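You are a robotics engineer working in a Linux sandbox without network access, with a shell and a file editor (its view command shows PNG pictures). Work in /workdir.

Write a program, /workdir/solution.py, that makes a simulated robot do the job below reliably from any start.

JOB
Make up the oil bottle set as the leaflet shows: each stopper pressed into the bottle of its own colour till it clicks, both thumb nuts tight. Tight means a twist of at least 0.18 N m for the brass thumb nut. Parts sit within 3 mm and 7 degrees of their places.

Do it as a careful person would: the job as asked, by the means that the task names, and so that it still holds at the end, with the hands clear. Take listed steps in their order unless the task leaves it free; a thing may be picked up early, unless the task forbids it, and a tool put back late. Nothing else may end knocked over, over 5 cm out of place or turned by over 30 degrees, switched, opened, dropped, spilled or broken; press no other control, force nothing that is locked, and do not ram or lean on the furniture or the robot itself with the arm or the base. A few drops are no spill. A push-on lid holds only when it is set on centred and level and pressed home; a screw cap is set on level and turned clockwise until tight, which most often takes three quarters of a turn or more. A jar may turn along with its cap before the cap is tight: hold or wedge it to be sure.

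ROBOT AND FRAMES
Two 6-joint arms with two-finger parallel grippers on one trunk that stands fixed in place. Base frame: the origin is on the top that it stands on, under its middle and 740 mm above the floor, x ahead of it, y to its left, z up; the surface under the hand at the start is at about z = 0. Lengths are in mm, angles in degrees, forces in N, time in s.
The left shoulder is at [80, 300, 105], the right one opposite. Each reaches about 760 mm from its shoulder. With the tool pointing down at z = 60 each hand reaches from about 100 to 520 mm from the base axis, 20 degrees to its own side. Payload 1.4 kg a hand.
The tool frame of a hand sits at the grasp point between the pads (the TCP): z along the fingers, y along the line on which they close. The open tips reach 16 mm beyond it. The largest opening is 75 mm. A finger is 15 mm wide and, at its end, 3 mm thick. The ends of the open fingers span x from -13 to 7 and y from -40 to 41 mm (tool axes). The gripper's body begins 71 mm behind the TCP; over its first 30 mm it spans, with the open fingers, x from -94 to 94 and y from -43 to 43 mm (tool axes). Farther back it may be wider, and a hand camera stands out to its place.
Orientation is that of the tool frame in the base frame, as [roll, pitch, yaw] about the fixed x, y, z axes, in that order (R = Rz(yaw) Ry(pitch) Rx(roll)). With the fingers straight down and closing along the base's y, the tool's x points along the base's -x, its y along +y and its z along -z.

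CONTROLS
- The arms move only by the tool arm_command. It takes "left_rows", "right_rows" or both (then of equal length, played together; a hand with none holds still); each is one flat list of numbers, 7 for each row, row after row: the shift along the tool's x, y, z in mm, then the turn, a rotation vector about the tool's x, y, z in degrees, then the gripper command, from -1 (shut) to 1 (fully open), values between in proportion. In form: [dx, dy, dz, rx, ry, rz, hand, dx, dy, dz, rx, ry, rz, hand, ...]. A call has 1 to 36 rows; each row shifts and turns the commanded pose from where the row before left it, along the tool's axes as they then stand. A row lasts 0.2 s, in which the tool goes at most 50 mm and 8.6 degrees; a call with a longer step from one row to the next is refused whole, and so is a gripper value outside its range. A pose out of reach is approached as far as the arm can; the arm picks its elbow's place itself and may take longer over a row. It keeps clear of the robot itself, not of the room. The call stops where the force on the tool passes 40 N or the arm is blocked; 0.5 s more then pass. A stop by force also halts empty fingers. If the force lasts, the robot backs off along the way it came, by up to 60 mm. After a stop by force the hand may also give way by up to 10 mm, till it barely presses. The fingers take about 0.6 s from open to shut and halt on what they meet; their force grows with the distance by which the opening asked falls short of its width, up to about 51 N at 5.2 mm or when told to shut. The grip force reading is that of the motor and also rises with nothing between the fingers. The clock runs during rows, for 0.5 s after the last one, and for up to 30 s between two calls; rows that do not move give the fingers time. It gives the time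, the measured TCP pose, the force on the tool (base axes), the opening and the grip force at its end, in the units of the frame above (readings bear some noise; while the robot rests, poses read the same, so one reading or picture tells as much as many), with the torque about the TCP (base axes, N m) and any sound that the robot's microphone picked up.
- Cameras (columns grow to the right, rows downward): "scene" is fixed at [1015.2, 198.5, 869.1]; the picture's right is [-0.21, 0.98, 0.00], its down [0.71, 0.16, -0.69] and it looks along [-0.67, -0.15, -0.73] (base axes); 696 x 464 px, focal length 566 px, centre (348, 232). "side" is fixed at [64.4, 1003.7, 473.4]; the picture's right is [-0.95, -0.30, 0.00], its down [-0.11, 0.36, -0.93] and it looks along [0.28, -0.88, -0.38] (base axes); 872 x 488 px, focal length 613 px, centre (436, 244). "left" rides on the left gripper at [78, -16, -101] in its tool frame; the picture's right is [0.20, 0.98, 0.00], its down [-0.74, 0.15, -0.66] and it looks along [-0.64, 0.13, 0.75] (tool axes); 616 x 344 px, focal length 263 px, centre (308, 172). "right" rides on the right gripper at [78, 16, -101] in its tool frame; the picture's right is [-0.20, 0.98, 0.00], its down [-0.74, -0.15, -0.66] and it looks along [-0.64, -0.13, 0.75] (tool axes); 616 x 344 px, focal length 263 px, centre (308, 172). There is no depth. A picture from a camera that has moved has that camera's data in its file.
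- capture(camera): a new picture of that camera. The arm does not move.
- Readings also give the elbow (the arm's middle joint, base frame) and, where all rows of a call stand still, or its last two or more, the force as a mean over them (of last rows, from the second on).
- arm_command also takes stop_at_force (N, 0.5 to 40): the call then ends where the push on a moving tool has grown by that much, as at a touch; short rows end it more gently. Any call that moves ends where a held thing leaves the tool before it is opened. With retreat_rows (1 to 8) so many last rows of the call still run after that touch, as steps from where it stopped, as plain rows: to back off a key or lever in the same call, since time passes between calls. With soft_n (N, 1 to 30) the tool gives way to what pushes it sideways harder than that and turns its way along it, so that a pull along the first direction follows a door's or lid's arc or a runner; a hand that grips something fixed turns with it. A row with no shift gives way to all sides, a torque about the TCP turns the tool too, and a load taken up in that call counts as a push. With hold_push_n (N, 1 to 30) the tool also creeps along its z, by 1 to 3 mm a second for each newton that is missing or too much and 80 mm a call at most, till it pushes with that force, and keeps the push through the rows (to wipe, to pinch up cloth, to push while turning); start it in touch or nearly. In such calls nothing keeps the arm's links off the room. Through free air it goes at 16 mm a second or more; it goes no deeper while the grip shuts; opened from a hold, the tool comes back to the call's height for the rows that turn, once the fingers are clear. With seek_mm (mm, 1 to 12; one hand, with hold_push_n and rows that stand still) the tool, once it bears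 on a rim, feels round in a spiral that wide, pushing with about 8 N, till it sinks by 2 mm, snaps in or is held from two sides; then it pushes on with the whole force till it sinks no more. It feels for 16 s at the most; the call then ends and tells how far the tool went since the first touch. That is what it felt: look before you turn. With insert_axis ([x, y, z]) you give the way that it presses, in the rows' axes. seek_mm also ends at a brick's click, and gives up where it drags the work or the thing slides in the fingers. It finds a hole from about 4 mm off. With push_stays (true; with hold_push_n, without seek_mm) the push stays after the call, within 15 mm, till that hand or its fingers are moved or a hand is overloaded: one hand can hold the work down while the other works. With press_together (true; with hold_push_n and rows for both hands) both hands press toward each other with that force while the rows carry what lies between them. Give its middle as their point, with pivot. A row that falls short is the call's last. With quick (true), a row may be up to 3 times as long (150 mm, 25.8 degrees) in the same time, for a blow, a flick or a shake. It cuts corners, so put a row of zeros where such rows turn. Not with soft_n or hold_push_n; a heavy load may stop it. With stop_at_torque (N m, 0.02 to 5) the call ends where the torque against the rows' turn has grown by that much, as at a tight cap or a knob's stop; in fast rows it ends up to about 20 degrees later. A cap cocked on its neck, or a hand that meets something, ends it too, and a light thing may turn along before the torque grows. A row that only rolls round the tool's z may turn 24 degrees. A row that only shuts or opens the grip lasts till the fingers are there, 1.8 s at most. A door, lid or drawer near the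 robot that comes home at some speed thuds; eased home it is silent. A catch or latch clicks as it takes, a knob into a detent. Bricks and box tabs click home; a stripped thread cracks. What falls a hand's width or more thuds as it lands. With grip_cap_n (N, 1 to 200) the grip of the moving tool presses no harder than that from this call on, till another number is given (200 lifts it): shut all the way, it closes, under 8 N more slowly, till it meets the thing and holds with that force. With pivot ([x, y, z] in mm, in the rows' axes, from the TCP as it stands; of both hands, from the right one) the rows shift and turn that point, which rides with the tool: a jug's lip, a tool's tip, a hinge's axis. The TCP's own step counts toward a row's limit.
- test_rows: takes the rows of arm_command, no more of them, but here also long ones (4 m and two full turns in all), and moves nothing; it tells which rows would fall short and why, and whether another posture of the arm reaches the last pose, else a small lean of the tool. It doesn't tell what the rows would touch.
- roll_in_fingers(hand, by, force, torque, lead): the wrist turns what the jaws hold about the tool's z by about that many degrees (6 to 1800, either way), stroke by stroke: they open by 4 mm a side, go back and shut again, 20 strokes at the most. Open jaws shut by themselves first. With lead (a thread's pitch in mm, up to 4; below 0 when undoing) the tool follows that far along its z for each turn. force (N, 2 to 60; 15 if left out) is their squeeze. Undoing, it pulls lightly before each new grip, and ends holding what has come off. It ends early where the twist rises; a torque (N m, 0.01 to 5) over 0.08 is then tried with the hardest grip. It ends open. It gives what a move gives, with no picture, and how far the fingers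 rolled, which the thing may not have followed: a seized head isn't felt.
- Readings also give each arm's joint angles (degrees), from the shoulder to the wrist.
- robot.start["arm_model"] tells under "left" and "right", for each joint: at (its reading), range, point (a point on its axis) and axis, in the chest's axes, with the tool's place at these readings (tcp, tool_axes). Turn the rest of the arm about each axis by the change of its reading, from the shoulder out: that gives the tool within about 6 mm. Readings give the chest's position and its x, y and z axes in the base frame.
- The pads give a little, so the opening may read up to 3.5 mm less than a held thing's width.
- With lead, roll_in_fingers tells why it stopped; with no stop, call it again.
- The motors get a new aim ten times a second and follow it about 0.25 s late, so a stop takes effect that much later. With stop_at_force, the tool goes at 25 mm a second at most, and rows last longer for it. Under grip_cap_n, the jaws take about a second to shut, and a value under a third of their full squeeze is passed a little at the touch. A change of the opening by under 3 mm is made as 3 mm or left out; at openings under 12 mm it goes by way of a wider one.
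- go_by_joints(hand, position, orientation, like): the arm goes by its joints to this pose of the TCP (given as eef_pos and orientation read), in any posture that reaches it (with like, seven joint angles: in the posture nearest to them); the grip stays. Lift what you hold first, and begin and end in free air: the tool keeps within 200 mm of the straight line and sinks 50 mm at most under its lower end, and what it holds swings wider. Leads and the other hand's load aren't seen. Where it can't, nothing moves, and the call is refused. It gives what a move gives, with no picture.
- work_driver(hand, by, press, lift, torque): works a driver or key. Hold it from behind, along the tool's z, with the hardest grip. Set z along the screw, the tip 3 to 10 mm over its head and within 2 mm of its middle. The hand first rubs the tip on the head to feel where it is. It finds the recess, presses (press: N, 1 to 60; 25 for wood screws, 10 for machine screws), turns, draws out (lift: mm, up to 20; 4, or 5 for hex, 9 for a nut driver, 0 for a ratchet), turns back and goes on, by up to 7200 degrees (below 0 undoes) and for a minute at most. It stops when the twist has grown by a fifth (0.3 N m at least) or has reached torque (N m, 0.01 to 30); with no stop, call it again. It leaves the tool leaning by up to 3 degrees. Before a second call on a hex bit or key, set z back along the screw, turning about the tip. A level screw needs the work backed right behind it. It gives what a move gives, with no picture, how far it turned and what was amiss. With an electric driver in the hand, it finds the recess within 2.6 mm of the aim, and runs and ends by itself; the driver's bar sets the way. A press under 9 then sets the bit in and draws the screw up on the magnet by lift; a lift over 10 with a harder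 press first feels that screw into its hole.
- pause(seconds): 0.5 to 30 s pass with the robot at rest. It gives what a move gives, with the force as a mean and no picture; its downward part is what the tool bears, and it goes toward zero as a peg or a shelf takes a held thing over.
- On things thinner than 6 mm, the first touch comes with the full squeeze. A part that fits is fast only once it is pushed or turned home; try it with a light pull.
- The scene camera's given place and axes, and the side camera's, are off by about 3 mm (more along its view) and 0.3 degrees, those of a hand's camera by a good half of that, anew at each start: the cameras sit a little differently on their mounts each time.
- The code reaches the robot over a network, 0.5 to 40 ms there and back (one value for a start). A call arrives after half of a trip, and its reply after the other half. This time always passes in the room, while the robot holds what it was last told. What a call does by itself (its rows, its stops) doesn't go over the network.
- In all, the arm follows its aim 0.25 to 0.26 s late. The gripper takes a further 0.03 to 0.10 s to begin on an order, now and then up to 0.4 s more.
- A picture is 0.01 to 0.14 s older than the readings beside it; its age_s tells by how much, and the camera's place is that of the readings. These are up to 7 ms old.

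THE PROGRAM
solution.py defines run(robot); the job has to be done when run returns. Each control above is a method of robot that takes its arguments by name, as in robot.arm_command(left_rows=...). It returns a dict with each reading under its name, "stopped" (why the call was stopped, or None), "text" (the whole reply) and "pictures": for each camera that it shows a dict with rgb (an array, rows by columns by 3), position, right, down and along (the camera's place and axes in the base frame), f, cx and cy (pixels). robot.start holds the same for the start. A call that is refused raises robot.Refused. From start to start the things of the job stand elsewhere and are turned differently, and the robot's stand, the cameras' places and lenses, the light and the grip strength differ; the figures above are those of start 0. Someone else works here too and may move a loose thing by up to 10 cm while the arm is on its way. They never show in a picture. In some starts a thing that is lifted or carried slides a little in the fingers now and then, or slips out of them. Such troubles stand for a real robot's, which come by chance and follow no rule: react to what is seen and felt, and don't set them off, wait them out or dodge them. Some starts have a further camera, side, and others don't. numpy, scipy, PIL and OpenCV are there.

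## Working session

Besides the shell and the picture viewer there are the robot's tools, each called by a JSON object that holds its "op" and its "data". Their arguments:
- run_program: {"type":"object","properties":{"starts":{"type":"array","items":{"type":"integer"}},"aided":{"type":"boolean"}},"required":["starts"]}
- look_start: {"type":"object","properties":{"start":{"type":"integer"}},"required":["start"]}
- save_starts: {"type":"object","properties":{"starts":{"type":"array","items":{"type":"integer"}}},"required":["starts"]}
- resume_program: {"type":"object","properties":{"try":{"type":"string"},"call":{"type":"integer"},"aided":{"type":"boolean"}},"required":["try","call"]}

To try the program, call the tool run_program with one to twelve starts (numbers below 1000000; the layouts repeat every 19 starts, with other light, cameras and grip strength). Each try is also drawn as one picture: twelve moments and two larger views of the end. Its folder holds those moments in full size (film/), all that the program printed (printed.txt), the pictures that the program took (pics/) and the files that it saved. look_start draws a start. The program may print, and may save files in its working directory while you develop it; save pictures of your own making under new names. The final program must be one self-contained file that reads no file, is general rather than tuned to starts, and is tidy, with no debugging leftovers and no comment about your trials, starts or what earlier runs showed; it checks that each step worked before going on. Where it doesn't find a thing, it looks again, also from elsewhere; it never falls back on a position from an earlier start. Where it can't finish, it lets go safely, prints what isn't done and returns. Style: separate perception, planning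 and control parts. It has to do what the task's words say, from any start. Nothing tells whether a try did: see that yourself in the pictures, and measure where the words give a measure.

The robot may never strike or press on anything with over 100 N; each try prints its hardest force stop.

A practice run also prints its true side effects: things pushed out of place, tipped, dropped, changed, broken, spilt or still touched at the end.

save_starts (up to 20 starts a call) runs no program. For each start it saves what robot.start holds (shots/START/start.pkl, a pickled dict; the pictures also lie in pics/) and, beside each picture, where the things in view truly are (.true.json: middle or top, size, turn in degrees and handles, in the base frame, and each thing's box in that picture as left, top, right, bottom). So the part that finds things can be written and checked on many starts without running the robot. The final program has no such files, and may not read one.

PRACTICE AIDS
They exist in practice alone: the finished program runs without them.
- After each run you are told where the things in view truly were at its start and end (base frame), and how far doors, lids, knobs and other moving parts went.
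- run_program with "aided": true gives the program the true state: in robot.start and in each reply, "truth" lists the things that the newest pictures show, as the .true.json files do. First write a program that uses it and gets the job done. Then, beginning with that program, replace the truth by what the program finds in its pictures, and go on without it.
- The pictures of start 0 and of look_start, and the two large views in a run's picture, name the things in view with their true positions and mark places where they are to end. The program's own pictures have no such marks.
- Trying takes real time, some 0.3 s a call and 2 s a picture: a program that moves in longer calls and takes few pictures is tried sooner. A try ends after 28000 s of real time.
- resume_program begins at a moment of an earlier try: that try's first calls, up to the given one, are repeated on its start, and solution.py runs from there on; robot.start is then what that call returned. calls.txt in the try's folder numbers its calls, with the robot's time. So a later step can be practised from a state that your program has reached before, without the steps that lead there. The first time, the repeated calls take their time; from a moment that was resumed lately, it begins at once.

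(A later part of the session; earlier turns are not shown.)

```bash
cd /workdir; cat src/a_head.py src/b_shapes.py src/c_arm.py
```

```text
"""Makes up the oil bottle set."""
import collections
import functools
import itertools

import cv2
import numpy as np
from scipy.linalg import block_diag
from scipy.sparse.csgraph import dijkstra
from scipy.spatial import ConvexHull
from scipy.spatial.distance import cdist
from scipy.spatial.transform import Rotation

# ======================================================================
# Geometry
# ======================================================================
RAD = np.pi / 180
UP = np.array([0.0, 0.0, 1.0])


def unit(v):
    v = np.asarray(v, float)
    return v / np.maximum(np.linalg.norm(v, axis=-1, keepdims=True), 1e-12)


def dot(a, b):
    return (a * b).sum(-1)


def rot(vector):
    return Rotation.from_rotvec(np.array(vector, float)).as_matrix()


def rotvec(matrix):
    return Rotation.from_matrix(matrix).as_rotvec()


def frame(rotation=None, place=(0, 0, 0)):
    """A 4 x 4 pose (or a stack of them)."""
    rotation = np.eye(3) if rotation is None else rotation
    place = np.asarray(place, float)
    pose = np.zeros(np.broadcast_shapes(rotation.shape[:-2], place.shape[:-1]) + (4, 4))
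    pose[..., :3, :3] = rotation
    pose[..., :3, 3] = place
    pose[..., 3, 3] = 1
    return pose


def shift(x=0.0, y=0.0, z=0.0):
    return frame(None, (x, y, z))


def turn(axis, angle):
    """The pose of a turn about coordinate axis 0, 1 or 2."""
    pose = np.zeros(np.shape(angle) + (4, 4)) + np.eye(4)
    i, j = (axis + 1) % 3, (axis + 2) % 3
    pose[..., i, i] = pose[..., j, j] = np.cos(angle)
    pose[..., j, i], pose[..., i, j] = np.sin(angle), -np.sin(angle)
    return pose


def inverse(pose):
    back = np.swapaxes(pose[..., :3, :3], -1, -2)
    return frame(back, -(back @ pose[..., :3, 3:])[..., 0])


def carry(pose, points):
    """Points taken from a pose's own axes into those of its parent."""
    points = np.asarray(points, float)
    if points.ndim == 1:
        return pose[..., :3, :3] @ points + pose[..., :3, 3]
    return points @ np.swapaxes(pose[..., :3, :3], -1, -2) + pose[..., None, :3, 3]


def nudged(pose, step):
    """The pose after a step (turn, shift) given in its own axes."""
    return pose @ frame(rot(step[:3]), step[3:])


def step_between(first, second):
    """The step (turn, shift) in the first pose's axes that leads to the second."""
    change = inverse(first) @ second
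    return np.concatenate([rotvec(change[..., :3, :3]), change[..., :3, 3]], -1)


def yaw_of(pose):
    return np.arctan2(pose[1, 0], pose[0, 0])


def wrapped(angle, period=2 * np.pi):
    return (angle + period / 2) % period - period / 2


def adjoint(pose):
    """Takes a step in a pose's own axes into those of its parent."""
    rotation = pose[:3, :3]
    return np.block([[rotation, np.zeros((3, 3))],
                     [np.cross(pose[:3, 3], rotation.T).T, rotation]])


def spread(degrees, millimetres):
    """The covariance of a step with these standard deviations."""
    return np.diag(np.r_[np.ones(3) * degrees * RAD, np.ones(3) * millimetres] ** 2)


def moved(pose, by):
    """The pose shifted along its parent's axes."""
    return frame(None, by) @ pose
# ======================================================================
# Shapes of the parts
# ======================================================================
class Solid:
    """A convex piece of a shape."""

    def __init__(self, points):
        self.points = np.asarray(points, float)
        planes = ConvexHull(self.points).equations
        self.planes = planes[np.unique(planes.round(4), axis=0, return_index=True)[1]]
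        self.middle = (self.points.min(0) + self.points.max(0)) / 2
        self.radius = np.linalg.norm(self.points - self.middle, axis=1).max()

    def depth(self, points):
        """About the distance of points from the surface, below zero inside."""
        return (points @ self.planes[:, :3].T + self.planes[:, 3]).max(-1)

    def hides(self, points, eye, grow):
        """Which points the piece, grown by so many mm, hides from the eye."""
        sight = eye - points
        part = np.clip(dot(self.middle - points, sight) / dot(sight, sight), 0, 1)
        miss = points + part[:, None] * sight - self.middle
        hidden = dot(miss, miss) < (self.radius + abs(grow)) ** 2
        if hidden.any():
            start = points[hidden] @ self.planes[:, :3].T + self.planes[:, 3] - grow
            rate = sight[hidden] @ self.planes[:, :3].T
            cross = -start / np.where(np.abs(rate) < 1e-9, 1e-9, rate)
            enter = np.where(rate <= -1e-9, cross, 0).max(1)
            leave = np.where(rate > -1e-9, cross, 1).min(1)
            hidden[hidden] = np.maximum(enter, 0) < np.minimum(leave, 1)
        return hidden


def corners(low, high):
    return np.array(list(itertools.product(*zip(low, high))), float)


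def circle(count):
    angle = (np.arange(count) + 0.5) * 2 * np.pi / count
    return np.stack([np.cos(angle), np.sin(angle), 0 * angle], 1)


def section(count, square):
    """Outward directions round a circle or a rounded square, and the square's own points."""
    out = circle(count)
    if not square:
        return out, 0 * out
    corner, flat = out[:count // 4:2], np.linspace(0.8, -0.8, 7)[:, None]
    out = np.vstack([corner, 0 * flat + (0, 1, 0)])
    flat = np.vstack([np.sign(corner), flat * (1, 0, 0) + (0, 1, 0)])
    return [np.vstack(carry(turn(2, np.arange(4) * np.pi / 2), part)) for part in (out, flat)]


def mirrored(low, high, axes=(0, 1)):
    signs = itertools.product(*[(1, -1) if k in axes else (1,) for k in range(3)])
    return [(np.multiply(low, sign), np.multiply(high, sign)) for sign in signs]


class Shape:
    """Solids, sharp edges and smooth skins of a thing, in its own axes.

    An edge sample is a row of point, tangent, the normals of its two faces and
    its paint.  A skin is a grid of points with their normals."""

    def __init__(self):
        self.solids, self.skins = [], []
        self.edges = np.zeros((0, 13))

    def _edge(self, points, tangent, first, second, paint):
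        rows = np.broadcast_arrays(points, tangent, first, second)
        rows = np.hstack([*rows, np.full((len(points), 1), PAINTS.index(paint))])
        self.edges = np.vstack([self.edges, rows])

    def boxes(self, boxes, paint, spacing=3.0):
        """Adds boxes (low corner, high corner) as one piece, without seams."""
        solids = [Solid(corners(*box)) for box in boxes]
        self.solids += solids
        axes = np.eye(3)
        for box, along, sides in itertools.product(boxes, range(3), np.ndindex(2, 2)):
            low, high = np.sort(np.array(box, float), axis=0)
            count = max(1, int((high - low)[along] / spacing))
            points = np.zeros((count, 3))
            points[:, along] = low[along] + (np.arange(count) + 0.5) * (high - low)[along] / count
            normals = []
            for axis, side in zip(((along + 1) % 3, (along + 2) % 3), sides):
                points[:, axis] = (low, high)[side][axis]
                normals.append(axes[axis] * (2 * side - 1))
            filled = [np.min([s.depth(points + 0.2 * (a * normals[0] + b * normals[1]))
                              for s in solids], 0) < 0 for a, b in ((1, -1), (-1, 1), (1, 1))]
            self._edge(points[~np.any(filled, 0)], axes[along], *normals, paint)
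            for k in (0, 1):
                hollow = filled[k] & filled[2] & ~filled[1 - k]
                self._edge(points[hollow], axes[along], -normals[k], normals[1 - k], "crease")
        return self

    def rim(self, radius, z, first, second, paint, at=(0, 0, 0), square=0.0):
        """Adds a round edge between two faces with normals (outward, up)."""
        out, flat = section(4 * int(np.clip(radius * 0.8, 4, 14)), square)
        points = np.add(at, radius * out + square * flat + z * UP)
        faces = [out * a + UP * b for a, b in (first, second)]
        self._edge(points, np.cross(UP, out), *faces, paint)
        return self

    def turned(self, profile, paint, at=(0, 0, 0)):
        """Adds a turned body.  Its profile runs up the outside in rows of radius, height
        and, where the section is a rounded square, half the length of its flats."""
        rows = np.array([(*row, 0)[:3] for row in profile], float)
        run = np.diff(rows, axis=0)
        normal = unit(np.stack([run[:, 1], -run[:, 0] - run[:, 2]], 1))
        sharp = dot(normal[:-1], normal[1:]) < np.cos(48 * RAD)
        for k in np.flatnonzero(sharp):
            convex = normal[k, 0] * normal[k + 1, 1] > normal[k, 1] * normal[k + 1, 0]
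            self.rim(*rows[k + 1, :2], normal[k], normal[k + 1], paint if convex else "crease",
                     at, rows[k + 1, 2])
        out, flat = section(48, rows[:, 2].any())
        for piece in np.split(np.arange(len(run)), np.flatnonzero(sharp) + 1):
            levels = []
            for k in piece:
                count = max(2, int(np.hypot(*run[k, :2]) / 2.0))
                levels += [rows[k] + run[k] * (n + 0.5) / count for n in range(count)]
            radius, z, square = np.array(levels).T[:, :, None, None]
            if np.ptp(z) > 1 and radius.max() > 0 and run[piece, 1].sum() > 0:
                grid = np.add(at, radius * out + square * flat + z * UP)
                rise = np.gradient(grid, axis=0)
                self.skins.append((grid, unit(np.cross(np.cross(UP, out), rise)),
                                   PAINTS.index(paint)))
        return self

    def plug(self, profile, at=(0, 0, 0)):
        """Adds the convex solid round a turned profile."""
        out = circle(16)
        self.solids.append(Solid(np.vstack([
            np.add(at, row[0] * out + row[1] * UP + (*row, 0)[2] * np.sign(out))
            for row in profile])))
        return self

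    def tube(self, inner, outer, low, high):
        out = circle(12)
        for pair in zip(out, np.roll(out, 1, 0)):
            self.solids.append(Solid([r * o + z * UP for o in pair for r in (inner * 1.03, outer)
                                      for z in (low, high)]))
        return self

    def join(self, other, at):
        """Adds the solids and sharp edges of another shape."""
        self.solids += [Solid(solid.points + at) for solid in other.solids]
        self.edges = np.vstack([self.edges, other.edges + np.r_[at, np.zeros(10)]])
        return self

    def outline(self, eye):
        """The edges that face an eye: points, the normals of the planes through them and the
        eye (pointing off the thing), their paints, and whether each lies on the silhouette."""
        points, tangent, first, second = (self.edges[:, k:k + 3] for k in (0, 3, 6, 9))
        paint = self.edges[:, 12].astype(int)
        sight = unit(eye - points)
        facing = np.stack([dot(first, sight), dot(second, sight)])
        hollow = paint == PAINTS.index("crease")
        seen = np.where(hollow, facing.min(0) > 0.15, facing.max(0) > 0.02)
        seen &= (facing.min(0) < 0.02) | (facing.min(0) > 0.12)
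        across = np.cross(tangent, sight)
        seen &= dot(across, across) > 0.04
        across = unit(across) * np.where(dot(across, first + second) < 0, -1, 1)[:, None]
        found = [(points[seen], across[seen], paint[seen], (facing.min(0) < 0.02)[seen])]
        for grid, normal, colour in self.skins:
            lean = dot(normal, eye - grid)
            for axis in (0, 1):
                here = np.nonzero(lean * np.roll(lean, -1, axis) < 0)
                if axis == 0:
                    here = tuple(index[here[0] < len(lean) - 1] for index in here)
                beside = list(here)
                beside[axis] = (here[axis] + 1) % lean.shape[axis]
                beside = tuple(beside)
                part = (lean[here] / (lean[here] - lean[beside]))[:, None]
                found.append((grid[here] + part * (grid[beside] - grid[here]),
                              unit(normal[here] + part * (normal[beside] - normal[here])),
                              np.full(len(part), colour), np.ones(len(part), bool)))
        return [np.concatenate(column) for column in zip(*found)]


PAINTS = ("crease", "oak", "beech", "brass", "pale", "dark", "green", "blue", "black", "white")
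STUDS = (-82, 82)


def caddy_shape():
    boxes = [((-94, -68, 0), (94, 68, 9)),
             *mirrored((2.6, 57, 1), (68, 68, 45)), *mirrored((-9, 62.6, 1), (9, 68, 45), [1]),
             *mirrored((57, 3.4, 1), (68, 68, 45)), *mirrored((62.6, -9, 1), (68, 9, 45), [0]),
             *mirrored((73.4, -10.5, 1), (90.8, 10.5, 184.2), [0])]
    shape, stud = Shape().boxes(boxes, "oak"), [(2.8, 184.2), (2.8, 209), (0, 209)]
    for x in STUDS:
        shape.turned(stud, "brass", (x, 0, 0)).plug(stud[:2], (x, 0, 0))
    return shape


def bottle_shape(paint):
    body = [(7.5, 2.5, 17.3), (7.5, 81, 17.3), (7.6, 85.5, 16.6), (8.5, 89, 13), (12, 94.5, 1.5)]
    neck = [(11.8, 97), (11.8, 128), (8.5, 128), (8.5, 100)]
    return (Shape().turned([(0, 2.5, 17.3), *body, *neck], paint).plug(body)
            .tube(8.5, 11.8, 92, 128))


def ring_shape(inner, outer, low, high, paint):
    middle = (inner, (low + high) / 2)
    profile = [middle, (inner, low), (outer, low), (outer, high), (inner, high), middle]
    return Shape().turned(profile, paint).tube(inner, outer, low, high)


def stopper_shape(paint):
    head, cork = [(13.1, 0), (13.1, 12.8), (8.5, 17.6)], [(5.9, -16), (7.9, -12.6), (7.9, 0)]
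    return (Shape().turned([(7.9, 0), *head, (0, 18)], paint).turned([(0, -16), *cork], "oak")
            .plug(head).plug(cork))


def divider_shape(half, slot, band, paint):
    return Shape().boxes([((-61.5, -half, band[0]), (61.5, half, band[1])),
                          *mirrored((slot, -half, 0), (61.5, half, 56), [0])], paint)


def bar_shape(size, holes, radius, paint):
    shape = Shape().boxes([(np.multiply(size, (-0.5, -0.5, 0)), np.multiply(size, (0.5, 0.5, 1)))],
                          paint)
    for x in holes:
        shape.rim(radius, size[2], (0, 1), (-1, 0), paint, (x, 0, 0))
    return shape


def rest_shape():
    return Shape().boxes([((-66.7, -21.7, 0), (66.7, 21.7, 4)),
                          *mirrored((53.2, -21.7, 1), (66.7, 21.7, 23), [0])], "beech")


def leaflet_shape():
    shape = Shape().boxes([((-211, 0, 0), (211, 2, 299))], "white", 8)
    return shape.join(Shape().boxes([((78, -0.5, 12), (175, 0, 83))], "oak", 5), (0, 0, 0))


class Kind:
    """A sort of thing.

    hull: boxes (low corner, high corner, radius of the upright edges) that hold it.
    rests: its poses on the table, but for their place and turn.
    turns: how many turns about its own z look alike.
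    mark: a point of it and the paint that shows there."""

    def __init__(self, shape, hull, turns, mark, rests=(np.eye(4),), carries=(), most_lean=0,
                 weight=0.1):
        self.shape, self.turns, self.mark, self.rests = shape, turns, mark, rests
        self.most_lean, self.weight = most_lean, weight
        low, high, self.rounding = (np.array(column, float) for column in zip(*hull))
        self.middles, self.halves = (low + high) / 2, np.abs(high - low) / 2
        self.bounds = corners((self.middles - self.halves).min(0), (self.middles + self.halves).max(0))
        self.middle, self.size = self.bounds.mean(0), np.linalg.norm(np.ptp(self.bounds, axis=0))
        self.carries, self.loaded = carries, Shape().join(shape, (0, 0, 0)) if carries else shape
        for name, at in carries:
            self.loaded.join(KINDS[name].shape, at)

    def balls(self):
        """Balls (middle, radius) that roughly fill the hull."""
        balls = []
        for middle, half in zip(self.middles, self.halves):
            radius = max(half.min(), half.max() / 9)
            spans = [np.linspace(-h, h, int(h / radius + 1.7)) for h in np.maximum(half - radius, 0)]
            balls += [(*(middle + at), radius * 1.1) for at in itertools.product(*spans)]
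        return np.array(balls)

    def distance(self, points):
        """How far points in its axes lie outside the hull."""
        out = np.abs(points[..., None, :] - self.middles) - self.halves
        flat = out[..., :2] + self.rounding[:, None]
        flat = (np.linalg.norm(np.maximum(flat, 0), axis=-1) + np.minimum(flat.max(-1), 0)
                - self.rounding)
        high = out[..., 2]
        return (np.hypot(np.maximum(flat, 0), np.maximum(high, 0))
                + np.minimum(np.maximum(flat, high), 0)).min(-1)


def block(x, y, low, high, rounding=0, at=0):
    return (at - x, -y, low), (at + x, y, high), rounding


def disc(radius, low, high, at=0):
    return block(radius, radius, low, high, radius, at)


COLOURS = ("black", "green", "blue", "white")
KINDS = {}
KINDS["caddy"] = Kind(caddy_shape(), [
    block(94, 68, 0, 9), *[(*box, 0) for box in mirrored((57, -68, 0), (68, 68, 45), [0])
                           + mirrored((-68, 57, 0), (68, 68, 45), [1])],
    *[block(9, 10.5, 0, 184.2, 0, x) for x in STUDS], *[disc(3, 184, 209, x) for x in STUDS]],
    2, ((0, 0, 30), "oak"), most_lean=15, weight=3.8)
KINDS["pale divider"] = Kind(divider_shape(3, 2.6, (0, 28), "pale"), [block(61.5, 3, 0, 56)],
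                             2, ((0, 0, 20), "pale"), [shift(z=3) @ turn(0, np.pi / 2)])
KINDS["dark divider"] = Kind(divider_shape(2, 3.6, (28, 56), "dark"), [block(61.5, 2, 0, 56)],
                             2, ((0, 0, 36), "dark"), [shift(z=2) @ turn(0, np.pi / 2)])
KINDS["handle"] = Kind(bar_shape((192, 22, 12), STUDS, 4, "oak"), [block(96, 11, 0, 12)],
                       2, ((0, 0, 6), "oak"), weight=0.4)
KINDS["rack"] = Kind(bar_shape((150, 90, 20), (), 0, "beech"), [block(75, 45, 0, 20)],
                     1, ((0, 0, 20), "beech"),
                     carries=(("pale divider", (0, -24, 6)), ("dark divider", (0, 24, 6))))
KINDS["rest"] = Kind(rest_shape(), [block(67, 22, 0, 4), block(7, 22, 0, 23, 0, -60),
                                    block(7, 22, 0, 23, 0, 60)],
                     2, ((0, 0, 29), "oak"), carries=(("handle", (0, 0, 23)),))
KINDS["block"] = Kind(bar_shape((210, 40, 24), (-78, -26, 26, 78), 9.5, "beech"),
                      [block(105, 20, 0, 24)], 2, ((0, 0, 24), "beech"))
KINDS["leaflet"] = Kind(leaflet_shape(), [((-212, -2, -5), (212, 30, 300), 0)],
                        1, ((126, 0, 48), "oak"), [turn(0, -29.5 * RAD)])
KINDS["collar"] = Kind(ring_shape(13.8, 19.9, 0, 11, "oak"), [disc(20, 0, 11)], 24, ((0, 0, 8), "oak"))
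KINDS["nut"] = Kind(ring_shape(3.2, 12.7, 4, 16, "brass"), [disc(13, 0, 16)], 24, ((0, 0, 12), "brass"),
                    weight=0.4)
for _colour in COLOURS:
    KINDS[_colour + " bottle"] = Kind(
        bottle_shape(_colour), [block(25, 25, 0, 87, 7), block(19, 19, 80, 93, 10), disc(12, 90, 128)],
        4, ((0, 0, 50), _colour), most_lean=35, weight=2.3)
    KINDS[_colour + " stopper"] = Kind(
        stopper_shape(_colour), [disc(13.2, 0, 18), disc(8, -16, 0)], 24,
        ((0, 0, -8), "oak") if _colour in ("white", "black") else ((0, 0, 8), _colour),
        [shift(z=13.3) @ turn(1, 93 * RAD), shift(z=12.4) @ turn(1, 69 * RAD)])
# ======================================================================
# The arms' geometry
# ======================================================================
SIDES = {"left": 1, "right": -1}
JOINT_AXES = (2, 1, 1, 1, 0, 2)
JOINT_POINTS = np.array([[60, 0, 0], [80, 0, 105], [80, 0, 369.05], [325, 0, 429],
                         [325, 0, 355], [325, 0, 355]])
TOOL_AT_ZERO = frame(np.diag([-1.0, 1.0, -1.0]), (281, 0, 188.7))
JOINT_LOW = np.array([-148, -88, -66, -178, -88, -118]) * RAD
JOINT_HIGH = np.array([148, 118, 85, -2, 88, 118]) * RAD
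STIFFNESS = np.array([80, 80, 80, 10, 10, 10])
LINK_MASSES = ((1, (80, 0, 240), 1.2), (2, (210, 0, 415), 1.0), (3, (335, 0, 400), 0.45),
               (4, (325, 0, 340), 0.4), (5, (320, 0, 270), 0.7))


def link_poses(side, joints):
    """How far each link is moved from its place at zero angles."""
    pose, poses = shift(y=300 * side), []
    for k, (axis, point) in enumerate(zip(JOINT_AXES, JOINT_POINTS)):
        step = turn(axis, joints[..., k])
        step[..., :3, 3] = point - step[..., :3, :3] @ point
        pose = pose @ step
        poses.append(pose)
    return poses


def tool_pose(side, joints):
    return link_poses(side, joints)[-1] @ TOOL_AT_ZERO


def joints_for(side, pose):
    """The joint angles for a tool pose, whatever their ranges; NaN out of reach."""
    wrist = carry(pose @ inverse(TOOL_AT_ZERO), JOINT_POINTS[5]) - (60, 300 * side, 0)
    swing = np.arctan2(wrist[..., 1], wrist[..., 0])
    rest = (turn(2, -swing) @ pose @ inverse(TOOL_AT_ZERO))[..., :3, :3]
    pitch = np.arctan2(rest[..., 0, 2], rest[..., 2, 2])
    out = np.hypot(wrist[..., 0], wrist[..., 1]) + 74 * np.sin(pitch) - 20
    up = wrist[..., 2] + 74 * np.cos(pitch) - 105
    upper, fore = 264.05, np.hypot(245, 59.95)
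    bend = (out ** 2 + up ** 2 - upper ** 2 - fore ** 2) / (2 * upper * fore)
    bend = np.arccos(np.where(np.abs(bend) < 0.99, bend, np.nan))
    lift = np.arctan2(out, up) - np.arctan2(fore * np.sin(bend), upper + fore * np.cos(bend))
    elbow = bend - np.arctan2(245, 59.95)
    return np.stack([swing, lift, elbow, wrapped(pitch - lift - elbow + 1.5) - 1.5,
                     np.arcsin(np.clip(-rest[..., 1, 2], -1, 1)),
                     np.arctan2(rest[..., 1, 0], rest[..., 1, 1])], -1)


def joint_room(joints):
    """The least distance of a joint from the end of its range, or of the wrist from the first
    joint's axis; far below zero out of reach."""
    room = np.minimum(joints - JOINT_LOW, JOINT_HIGH - joints).min(-1)
    lift, fore, pitch = np.moveaxis(np.cumsum(joints[..., 1:4], -1), -1, 0)
    out = 20 + 264 * np.sin(lift) + 245 * np.cos(fore) + 60 * np.sin(fore) - 74 * np.sin(pitch)
    return np.nan_to_num(np.minimum(room, (out - 45) / 300), nan=-9)


def joint_effects(side, joints):
    """The tool's step, in its own axes, for a turn of each joint."""
    links = link_poses(side, joints)
    back = inverse(links[-1] @ TOOL_AT_ZERO)
    return np.stack([adjoint(back @ link @ shift(*point))[:, axis]
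                     for link, axis, point in zip(links, JOINT_AXES, JOINT_POINTS)], 1)


def weight_torques(side, joints):
    """The torque of the arm's own weight at each joint, in N m."""
    links = link_poses(side, joints)
    torques = np.zeros(joints.shape)
    total = moment = 0
    for k, place, mass in LINK_MASSES[::-1]:
        total, moment = total + mass, moment + mass * carry(links[k], place)
        lever = moment - total * carry(links[k], JOINT_POINTS[k])
        axis = links[k][..., :3, JOINT_AXES[k]]
        torques[..., k] = 0.00981 * (axis[..., 1] * lever[..., 0] - axis[..., 0] * lever[..., 1])
    return torques


def giving_way(side, joints, force, twist=(0, 0, 0)):
    """How far the soft joints give way to a force (N) and a twist (N m) on the tool."""
    links = link_poses(side, joints)
    tip = carry(links[-1], TOOL_AT_ZERO[:3, 3])
    return np.stack([dot(link[..., :3, axis], np.cross(tip - carry(link, point), force) / 1000 + twist)
                     for link, axis, point in zip(links, JOINT_AXES, JOINT_POINTS)], -1) / STIFFNESS


def finger_corners(opening, side):
    """The corners of one finger in the tool's axes."""
    return np.array([(x, side * (opening / 2 + y), z) for x, inner, outer, z in (
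        (7, 0, 2.5, 12), (-5, 0, 2.5, 12), (7, 1, 6, -16), (-30, 1, 6, -16),
        (7, 3, 23, -54), (-62, 3, 23, -54), (7, 3, 23, -72), (-62, 3, 23, -72))
        for y in (inner, outer)])


def gripper_solids(opening):
    """What of the gripper blocks its own camera's view."""
    reach = max(opening / 2 + 23, 44)
    return [Solid(finger_corners(opening, -1)), Solid(finger_corners(opening, 1)),
            Solid(corners((-90, -reach, -90), (7, reach, -66)))]


def chain_of_balls(start, end, count, radius):
    return np.c_[np.linspace(start, end, count), np.full(count, radius)]


LINK_BALLS = (
    (1, chain_of_balls((80, 0, 140), (80, 0, 369), 7, 48)),
    (2, np.vstack([chain_of_balls((100, 0, 400), (140, 0, 429), 2, 50),
                   chain_of_balls((180, 0, 429), (325, 0, 429), 5, 45)])),
    (3, np.array([(375, 0, 400, 40), (375, 0, 355, 42), (395, 0, 355, 42)])),
    (4, np.array([(325, 0, 355, 42)])))
LINK_COUNT = sum(len(balls) for _, balls in LINK_BALLS)


@functools.lru_cache(64)
def hand_balls(side, opening):
    """Balls (middle, radius) that cover a hand, in the tool's axes, with a little to spare."""
    balls = [chain_of_balls((-44, 0, -105), (-44, 0, -140), 3, 33), [(-82, 0, -95, 19)],
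             chain_of_balls((-8, -4 * side, -132), (68, -15 * side, -116), 14, 5.5),
             [(82, -17 * side, -105, 26)]]
    balls += [chain_of_balls((-81, y, -76), (-3, y, -76), 5, 15) for y in (-32, -11, 11, 32)]
    for z, back, half, count in ((13.5, -4, 1.6, 4), (7, -8, 2.2, 4), (0, -13, 2.8, 5),
                                 (-8, -19, 3.4, 5), (-17, -25, 4.5, 5), (-28, -33, 7, 4),
                                 (-41, -42, 10, 4), (-57, -85, 13, 6)):
        y = opening / 2 + half - 0.04 * z
        balls += [chain_of_balls((8 - half, s * y, z), (back, s * y, z), count, half) for s in (-1, 1)]
    return np.vstack(balls)


def arm_balls(side, joints, held):
    """The middles and radii of the balls over an arm's links and of those that its tool holds."""
    links = link_poses(side, joints)
    parts = [(links[k], balls) for k, balls in LINK_BALLS] + [(links[5] @ TOOL_AT_ZERO, held)]
    return (np.concatenate([carry(pose, balls[:, :3]) for pose, balls in parts], -2),
            np.concatenate([balls[:, 3] for _, balls in parts]))
```

```bash
cd /workdir; cat src/d_belief.py src/e_vision.py
```

```text
# ======================================================================
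# Perception: what is known about the arms, the cameras and the things
# ======================================================================
class Belief:
    """One Kalman filter over the errors of all poses."""

    def __init__(self):
        self.covariance = np.zeros((0, 0))
        self.nodes = []

    def enrol(self, node, covariance):
        start = len(self.covariance)
        self.covariance = block_diag(self.covariance, covariance)
        self.nodes.append(node)
        return slice(start, len(self.covariance))

    def between(self, first, second):
        """The second node's pose in the first's axes (None: the room's), and its derivative."""
        pose, change = second.locate()
        if first is None:
            return pose, change
        base, base_change = first.locate()
        pose = inverse(base) @ pose
        return pose, change - adjoint(inverse(pose)) @ base_change

    def expect(self, first, second):
        """The second node's pose in the first's axes, and its covariance."""
        pose, change = self.between(first, second)
        return pose, change @ self.covariance @ change.T

    def observe(self, first, second, pose, information, pull=np.zeros(6)):
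        """Takes in a measured pose of the second node in the first's axes.  A step x from
        that pose costs x information x / 2 - pull x."""
        total = np.zeros(len(self.covariance))
        for _ in range(3):
            now, change = self.between(first, second)
            shared = self.covariance @ change.T
            gain = shared @ np.linalg.inv(np.eye(6) + information @ change @ shared)
            step = gain @ (pull - information @ (step_between(pose, now) - change @ total)) - total
            total += step
            for node in self.nodes:
                node.correct(step[node.slot])
            if np.abs(change @ step)[:3].max() < 0.3 * RAD:
                break
        self.covariance -= gain @ information @ shared.T
        self.covariance = (self.covariance + self.covariance.T) / 2

    def loosen(self, node, covariance):
        self.covariance[node.slot, node.slot] += covariance

    def reset(self, node, parent, pose, covariance):
        node.parent, node.pose = parent, pose
        self.covariance[node.slot] = self.covariance[:, node.slot] = 0
        self.loosen(node, covariance)

    def recast(self, node, change):
        """Moves a node's own axes by a pose."""
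        node.pose, back = node.pose @ change, adjoint(inverse(change))
        self.covariance[node.slot] = back @ self.covariance[node.slot]
        self.covariance[:, node.slot] = self.covariance[:, node.slot] @ back.T
        node.freedom = back @ node.freedom @ back.T

    def hand_over(self, node, parent):
        """From now on the node rides on this parent."""
        node.pose, change = self.between(parent, node)
        node.parent = parent
        self.covariance[node.slot] = change @ self.covariance
        self.covariance[:, node.slot] = self.covariance @ change.T


class Node:
    """A pose in the filter.  It rides on its parent, or stands in the room."""

    def __init__(self, belief, parent, pose, covariance):
        self.belief, self.parent, self.pose = belief, parent, pose
        self.slot = belief.enrol(self, covariance)

    def locate(self):
        """The pose in the room, and its derivative by the filter's state."""
        if self.parent is None:
            pose, change = self.pose, np.zeros((6, len(self.belief.covariance)))
        else:
            pose, change = self.parent.locate()
            pose, change = pose @ self.pose, adjoint(inverse(self.pose)) @ change
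        change[:, self.slot] += np.eye(6)
        return pose, change

    def where(self):
        return self.pose if self.parent is None else self.parent.where() @ self.pose

    def correct(self, step):
        if step.any():
            self.pose = nudged(self.pose, step)


class Arm:
    """An arm's readings, and by how much its tool truly lies off them.

    The errors are, six of each: the joints' zeros, their sag under weight, their slack
    (which changes as they move), the base's pose and the tool's pose (which has slack too)."""

    ZERO = np.array([2.5, 1.5, 0.7, 1.8, 2.8, 1.8]) * RAD
    SAG = np.array([0, 0.09, 0.15, 0.3, 0.6, 0]) * RAD
    SLACK = np.r_[np.array([0.1, 0.1, 0.1, 0.15, 0.2, 0.25]) * RAD, [0.05 * RAD] * 3, [0.7] * 3]

    def __init__(self, belief, name, readings):
        self.belief, self.name, self.side = belief, name, SIDES[name]
        self.errors = np.r_[np.zeros(6), self.SAG, np.zeros(18)]
        self.slot = belief.enrol(self, block_diag(
            np.diag(np.r_[self.ZERO, 0.7 * self.SAG] ** 2), spread(0.35, 2.5),
            np.diag(self.SLACK ** 2)))
        self.joints = self.memo = None
        self.read(readings)

    def read(self, readings):
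        """Takes in new readings; the slack is the less known the farther the joints went."""
        value = {key[len(self.name) + 1:]: item for key, item in readings.items()
                 if key.startswith(self.name + "_")}
        joints = (np.array(value["joint angles"])[[0, 1, 3, 4, 5, 6]] - (0, 0, 90, 90, 90, 0)) * RAD
        joints *= (-self.side, 1, 1, 1, self.side, self.side)
        if self.joints is not None:
            way = np.linalg.norm(joints - self.joints) / RAD
            self.unsettle(way / 40 + min(way, 2) / 25)
        self.joints, self.memo = joints, None
        self.reading = frame(Rotation.from_euler("xyz", value["orientation"], degrees=True)
                             .as_matrix(), value["eef_pos"])
        self.opening, self.force = value["opening"], np.array(value["force"])
        self.torque = np.array(value["wrist_torque"])

    def unsettle(self, amount):
        kept = np.exp(-amount)
        slack = slice(self.slot.start + 18, self.slot.stop)
        self.errors[18:] *= kept
        self.belief.covariance[slack] *= kept
        self.belief.covariance[:, slack] *= kept
        self.belief.covariance[slack, slack] += np.diag(self.SLACK ** 2) * (1 - kept ** 2)
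        self.memo = None

    def strain(self, millimetres):
        """Allows for the links' giving way to a push by about so much."""
        tool = slice(self.slot.start + 24, self.slot.stop)
        self.belief.covariance[tool, tool] += level_spread(
            self.where(), millimetres / 6, np.array([0.5, 0.5, 1]) * millimetres)

    def bent(self, joints):
        """The true angles at these readings."""
        zero, sag, _, slack, _ = self.errors.reshape(5, 6)
        return joints + zero + sag * weight_torques(self.side, joints) + slack

    def base(self):
        return nudged(shift(300), self.errors[12:18]) @ shift(-300)

    def tool_at(self, joints):
        return nudged(self.base() @ tool_pose(self.side, self.bent(joints)), self.errors[24:])

    def joints_to(self, pose):
        """The readings at which the tool truly has this pose."""
        pose = inverse(self.base()) @ pose @ inverse(nudged(np.eye(4), self.errors[24:]))
        true = joints = joints_for(self.side, pose)
        for _ in range(2):
            known = np.nan_to_num(joints)
            joints = true + known - self.bent(known)
        return joints

    def where(self):
        if self.memo is None:
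            self.memo = (self.tool_at(self.joints) @ inverse(tool_pose(self.side, self.joints))
                         @ self.reading)
        return self.memo

    def locate(self):
        pose = self.where()
        effects = joint_effects(self.side, self.bent(self.joints))
        change = np.zeros((6, len(self.belief.covariance)))
        change[:, self.slot] = np.hstack([
            effects, effects * weight_torques(self.side, self.joints),
            adjoint(inverse(pose) @ shift(300)), effects, np.eye(6)])
        return pose, change

    def correct(self, step):
        self.errors += step
        self.memo = None
# ======================================================================
# Perception: fitting a shape to a picture
# ======================================================================
def ramp(value, zero, one):
    return np.clip((value - zero) / (one - zero), 0, 1)


def likeness(tones, paint):
    """How much tones (lightness, redness, blueness) look like a paint, from 0 to 1."""
    light, red, blue = cv2.split(cv2.GaussianBlur(tones, (0, 0), 1) if paint == "white" else tones)
    colour, hue = cv2.cartToPolar(red, -blue, angleInDegrees=True)
    tests = {
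        "oak": ((colour, 0.2, 0.31), (hue, 32, 42), (hue, 78, 69), (light, -2, -1.4)),
        "beech": ((colour, 0.08, 0.16), (colour + 0.15 * light, 0.45, 0.3), (hue, 30, 42),
                  (hue, 78, 68)),
        "brass": ((colour + 0.5 * light.clip(0), 0.3, 0.5), (hue, 61, 69), (hue, 115, 100)),
        "pale": ((colour, 0.07, 0.14), (colour + 0.3 * light, 0.4, 0.3), (hue, 38, 48),
                 (hue, 85, 72), (light, -1.0, -0.4)),
        "dark": ((colour, 0.16, 0.28), (hue, 12, 24), (hue, 60, 51), (light, -0.1, -0.45)),
        "green": ((red, -0.06, -0.14), (blue, 0.02, -0.05)),
        "blue": ((blue - red, 0.15, 0.3), (blue, 0.03, 0.12)),
        "black": ((light, -0.5, -1.1), (red, -0.02, 0.07), (blue, -0.5, -0.3)),
        "white": ((red, 0.015, 0.04), (colour, 0.26, 0.16), (light, -1.0, -0.5)),
    }[paint]
    return np.min([ramp(*test) for test in tests], 0)


class Lens:
    """How a camera sees points that are given in its axes."""

    def __init__(self, data, blockers):
        self.focal, self.centre = data["f"], np.array([data["cx"], data["cy"]]) - 0.5
        self.size = np.array(np.shape(data["rgb"])[1::-1])
        self.blockers, self.balls = blockers, np.zeros((0, 4))

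    def project(self, points):
        return points[..., :2] / np.maximum(points[..., 2:], 10) * self.focal + self.centre

    def rays(self, pixels):
        pixels = np.asarray(pixels, float)
        return np.concatenate([(pixels - self.centre) / self.focal, 0 * pixels[..., :1] + 1], -1)

    def shows(self, points):
        """Which points, in the camera's axes, lie in the picture and not behind the robot."""
        shown = (points[:, 2] > 25) & (np.abs(self.project(points) - self.size / 2)
                                       < self.size / 2 - 4).all(1)
        for solid in self.blockers:
            shown[shown] = ~solid.hides(points[shown], np.zeros(3), 2.0)
        sight = unit(points[shown])
        along = sight @ self.balls[:, :3].T
        hit = dot(self.balls[:, :3], self.balls[:, :3]) - along ** 2 < self.balls[:, 3] ** 2
        shown[shown] = ~(hit & (along > 0) & (along < dot(sight, points[shown])[:, None])).any(1)
        return shown


class Picture(Lens):
    """A camera's picture, prepared for finding edges and paints."""

    def __init__(self, data, camera, blockers):
        super().__init__(data, blockers)
        self.camera, self.maps = camera, {}
        self.rgb = np.asarray(data["rgb"], np.float32)
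        self.channels = self.rgb @ np.float32([[1 / 3, 0.7, -0.5], [1 / 3, 0, 1], [1 / 3, -0.7, -0.5]])

    def tones(self):
        """Each pixel's lightness, redness and blueness against those of the table."""
        if "tones" not in self.maps:
            logs = np.log(cv2.GaussianBlur(self.rgb, (0, 0), 0.6) + 10)
            tones = logs @ np.float32([[1 / 3, 1, 0], [1 / 3, -1, -1], [1 / 3, 0, 1]])
            pixels = np.mgrid[0:self.size[0]:6, 0:self.size[1]:6].reshape(2, -1).T
            pose = self.camera.where()
            rays = self.rays(pixels) @ pose[:3, :3].T
            ground = pose[:3, 3] - rays * pose[2, 3] / np.minimum(rays[:, 2:], -1e-3)
            bare = (np.abs(ground[:, :2] - (270, 50)) < (380, 650)).all(1)
            bare[bare] = self.shows(carry(inverse(pose), ground[bare]))
            self.maps["tones"] = tones - self.camera.table_tone(
                tones[pixels[bare, 1], pixels[bare, 0]])
        return self.maps["tones"]

    def paint(self, name):
        """How much each pixel looks like a paint, from 0 to 1."""
        if name not in self.maps:
            self.maps[name] = likeness(self.tones(), name)
        return self.maps[name]

    def flow(self):
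        """The edges' strength (up to 1) and direction, as twice their angle."""
        if "flow" not in self.maps:
            smooth = cv2.GaussianBlur(self.channels, (0, 0), 0.7)
            gx, gy = (cv2.Sobel(smooth, cv2.CV_32F, *way, scale=1 / 8) for way in ((1, 0), (0, 1)))
            xx, yy, xy = (cv2.transform(a * b, np.ones((1, 3))) for a, b in ((gx, gx), (gy, gy), (gx, gy)))
            norm = xx + yy + (1.5 + 0.03 * smooth[..., 0]) ** 2
            self.maps["flow"] = np.dstack([(xx - yy) / norm, 2 * xy / norm])
        return self.maps["flow"]

    def blurred(self, name, blur):
        if (name, blur) not in self.maps:
            image = self.flow() if name == "flow" else self.paint(name)
            self.maps[name, blur] = cv2.GaussianBlur(image, (0, 0), blur) if blur > 1 else image
        return self.maps[name, blur]


def sample(image, pixels):
    """The image's values at an array of rows of pixels."""
    return cv2.remap(image, pixels.astype(np.float32), None, cv2.INTER_LINEAR,
                     borderMode=cv2.BORDER_REPLICATE)


def unhidden(points, things):
    """Which points, in a camera's axes, lie behind none of these things (kind, pose)."""
    free, sight = np.ones(len(points), bool), unit(points)
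    for kind, pose in things:
        middle = carry(pose, kind.middle)
        along = sight @ middle
        near = free & (middle @ middle - along ** 2 < kind.size ** 2 / 4)
        near &= along - kind.size / 2 < dot(sight, points)
        if near.any():
            back = inverse(pose)
            own = carry(back, points[near])
            free[near] = ~np.any([solid.hides(own, back[:3, 3], 0.7) for solid in kind.shape.solids], 0)
    return free


class Contour:
    """The points on a shape's edges that a picture should show, at a pose in the camera's axes."""

    def __init__(self, picture, shape, pose, others=(), most=400):
        self.picture = picture
        eye = inverse(pose)[:3, 3]
        points, across, paints, outer = shape.outline(eye)
        keep = np.arange(len(points))
        if len(keep) > 2 * most:
            keep = np.linspace(0, len(keep) - 1, 2 * most).astype(int)
        near = points[keep] + unit(eye - points[keep]) * 1.5
        keep = keep[~np.any([solid.hides(near, eye, -0.5) for solid in shape.solids], 0)]
        self.whole = max(len(keep), 1)
        keep = keep[picture.shows(carry(pose, points[keep]))]
        keep = keep[unhidden(carry(pose, points[keep]), others)]
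        self.share = len(keep) / self.whole
        if len(keep) > most:
            keep = keep[np.linspace(0, len(keep) - 1, most).astype(int)]
        self.points, self.across = points[keep], across[keep]
        self.paints, self.outer = paints[keep], outer[keep]

    def __len__(self):
        return len(self.points)

    def absorb(self, other, pose):
        """Adds the points of another contour, which has this pose in the first one's axes."""
        self.points = np.vstack([self.points, carry(pose, other.points)])
        self.across = np.vstack([self.across, other.across @ pose[:3, :3].T])
        self.paints, self.outer = np.r_[self.paints, other.paints], np.r_[self.outer, other.outer]

    def drawn(self, pose, pick=slice(None)):
        """The pixels of the points and the edges' normals there, at one pose or at many."""
        across = self.across[pick] @ np.swapaxes(pose[..., :2, :3], -1, -2)
        return self.picture.project(carry(pose, self.points[pick])), unit(across)

    def slopes(self, pose):
        """How far each pixel moves, in its two axes, for a step of the pose."""
        seen = carry(pose, self.points)
        lens = np.zeros((len(seen), 2, 3))
        lens[:, 0, 0] = lens[:, 1, 1] = 1
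        lens[:, :, 2] = -seen[:, :2] / seen[:, 2:]
        lens = lens * (self.picture.focal / seen[:, 2, None, None]) @ pose[:3, :3]
        return np.concatenate([np.cross(self.points[:, None], lens), lens], 2)

    def scores(self, poses, blur, most=90):
        """How well the edges and paints agree with the picture at each pose."""
        pick = np.unique(np.linspace(0, len(self) - 1, most).astype(int))
        pixels, normals = self.drawn(poses, pick)
        flow = sample(self.picture.blurred("flow", blur), pixels)
        nx, ny = normals[..., 0], normals[..., 1]
        score = (flow[..., 0] * (nx * nx - ny * ny) + flow[..., 1] * 2 * nx * ny) * blur ** 0.6
        for paint in set(self.paints[pick]) - {PAINTS.index("crease")}:
            image, mine = self.picture.blurred(PAINTS[paint], blur), self.paints[pick] == paint
            aside = normals[:, mine] * (0.8 + blur * 0.7)
            score[:, mine] += 0.7 * (sample(image, pixels[:, mine] - aside) - 0.6
                                     * self.outer[pick][mine] * sample(image, pixels[:, mine] + aside))
        return score.mean(1)

    def offsets(self, pose, reach):
        """How far along its normal each point's nearest edge lies, and how clear that is."""
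        pixels, normals = self.drawn(pose)
        steps = np.arange(-reach - 1.5, reach + 1.51, 0.5)
        line = pixels[:, None] + normals[:, None] * steps[:, None]
        along = normals[:, None, ::-1] * (1, -1)
        values = sum(sample(self.picture.channels, line + along * k) for k in (-1, 0, 1)) / 3
        rise = np.linalg.norm(values[:, 4:] + values[:, 3:-1] - values[:, 1:-3] - values[:, :-4],
                              axis=2) / 2
        clear = (rise / (0.04 * values[:, 2:-2, 0] + 2.5))[:, 1:-1]
        steps = steps[3:-3]
        clear = (clear > 0.8) * clear ** 2 / (clear ** 2 + 4)
        clear *= (rise[:, 1:-1] >= rise[:, :-2]) & (rise[:, 1:-1] > rise[:, 2:])
        best = (clear * np.exp(-(steps / reach) ** 2 * 1.4)).argmax(1)
        rows = np.arange(len(best))
        before, peak, after = (rise[rows, best + k] for k in range(3))
        fine = 0.25 * (before - after) / np.minimum(before - 2 * peak + after, -1e-6)
        return steps[best] + np.clip(fine, -0.5, 0.5), clear[rows, best]


def root_of(covariance):
    values, vectors = np.linalg.eigh(covariance)
    return vectors * np.sqrt(np.maximum(values, 0))


def search(contour, pose, covariance, effort=1200):
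    """The best-scoring pose within the uncertainty about a pose, coarse to fine; and its score."""
    root = root_of(covariance)
    moves = contour.slopes(pose) @ root
    sizes, ways = np.linalg.eigh(np.einsum("nai,naj->ij", moves, moves) / len(moves))
    sizes, root = np.sqrt(np.maximum(sizes, 1e-9)), root @ ways
    blur = 1
    while blur < 16 and np.prod(np.maximum(1, 2.2 * sizes / blur)) > effort:
        blur *= 2
    random = np.random.default_rng(0)
    count = int(np.clip(3 * np.prod(np.maximum(1, 2.2 * sizes / blur)), 40, effort))
    tries = random.normal(size=(count, 6)) * 1.35 * (sizes > 0.3 * blur)
    tries[0] = 0
    for blur in [b for b in (16, 8, 4, 2, 1) if b <= blur] + [1]:
        steps = tries @ root.T
        poses = pose @ frame(rot(steps[:, :3]), steps[:, 3:])
        scores = contour.scores(poses, blur)
        best = np.argsort(0.006 * dot(tries, tries) - scores)[:8]
        found = poses[best[0]], scores[best[0]]
        jitter = random.normal(size=(effort // 50, 8, 6)) * np.minimum(0.7, 0.6 * blur / sizes)
        jitter[0] = 0
        tries = (tries[best] + jitter).reshape(-1, 6)
    return found


class Fit:
    """A contour's pose, drawn onto the picture's edges from a start, under a prior."""

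    def __init__(self, contour, start, prior, covariance, reaches=(3, 2.5, 2)):
        self.contour, self.pose = contour, start
        for reach in reaches:
            offsets, clear = contour.offsets(self.pose, reach)
            pixels, normals = contour.drawn(self.pose)
            slopes = np.einsum("na,nai->ni", normals, contour.slopes(self.pose))
            length = len(np.unique((pixels / 3).astype(int), axis=0))
            trust = np.sqrt(20 * length) / len(contour) / (0.25 * reach) ** 2
            away, step = step_between(self.pose, prior), np.zeros(6)
            for _ in range(4):
                weights = trust * clear / (1 + ((offsets - slopes @ step) / (0.25 * reach)) ** 2)
                self.information = (slopes.T * weights) @ slopes
                pull = (slopes.T * weights) @ offsets
                step = away + covariance @ np.linalg.solve(
                    np.eye(6) + self.information @ covariance, pull - self.information @ away)
            self.pose, self.pull = nudged(self.pose, step), pull - self.information @ step
        self.length = length
        self.matched = np.mean((np.abs(offsets - slopes @ step) < 0.9) * np.minimum(2.5 * clear, 1))
        away = step_between(self.pose, prior)
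        self.surprise = away @ np.linalg.solve(covariance + spread(0.1, 0.2), away)

    def painted(self):
        """How much of what lies just inside the contour has the right paint."""
        contour = self.contour
        pixels, normals = contour.drawn(self.pose)
        inside = [sample(contour.picture.paint(PAINTS[paint]),
                         (pixels - 1.5 * normals)[None, contour.paints == paint])[0]
                  for paint in set(contour.paints) - {PAINTS.index("crease")}]
        return min([part.mean() for part in inside if len(part) > 0.2 * len(contour)], default=0)

    def measurement(self):
        """The pose, information and pull for the filter, less what the shapes may be off."""
        soften = np.linalg.inv(np.eye(6) + self.information @ spread(0.1, 0.15))
        return self.pose, soften @ self.information, soften @ self.pull


class Camera(Node):
    """A camera that is fixed in the room or rides on an arm."""

    def __init__(self, belief, data, arm=None):
        axes = np.array([data["right"], data["down"], data["along"]]).T
        pose = frame(Rotation.from_matrix(axes).as_matrix(), data["position"])
        if arm:
            super().__init__(belief, arm, inverse(arm.reading) @ pose, spread(0.2, 1.8))
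        else:
            super().__init__(belief, None, pose, spread(0.35, (3, 3, 6)))
        self.data, self.tones = data, []

    def blockers(self, opening):
        back = inverse(self.pose)
        return [Solid(carry(back, solid.points)) for solid in gripper_solids(opening)]

    def lens(self, opening=None):
        return Lens(self.data, self.blockers(opening) if self.parent else [])

    def develop(self, data):
        return Picture(data, self, self.blockers(self.parent.opening) if self.parent else [])

    def table_tone(self, tones):
        """The table's tone in a picture, from pixels that look at it or at things on it."""
        usual = np.median(self.tones, 0) if self.tones else np.zeros(3)
        grey = tones[np.abs(tones[:, 1:] - usual[1:]).max(1) < (0.08 if self.tones else 0.22)]
        if len(grey) > 150:
            self.tones.append(np.r_[np.percentile(grey[:, 0], 60), np.median(grey[:, 1:], 0)])
            return np.float32(self.tones[-1])
        return np.float32(usual if self.tones else (4.8, 0, 0))
```

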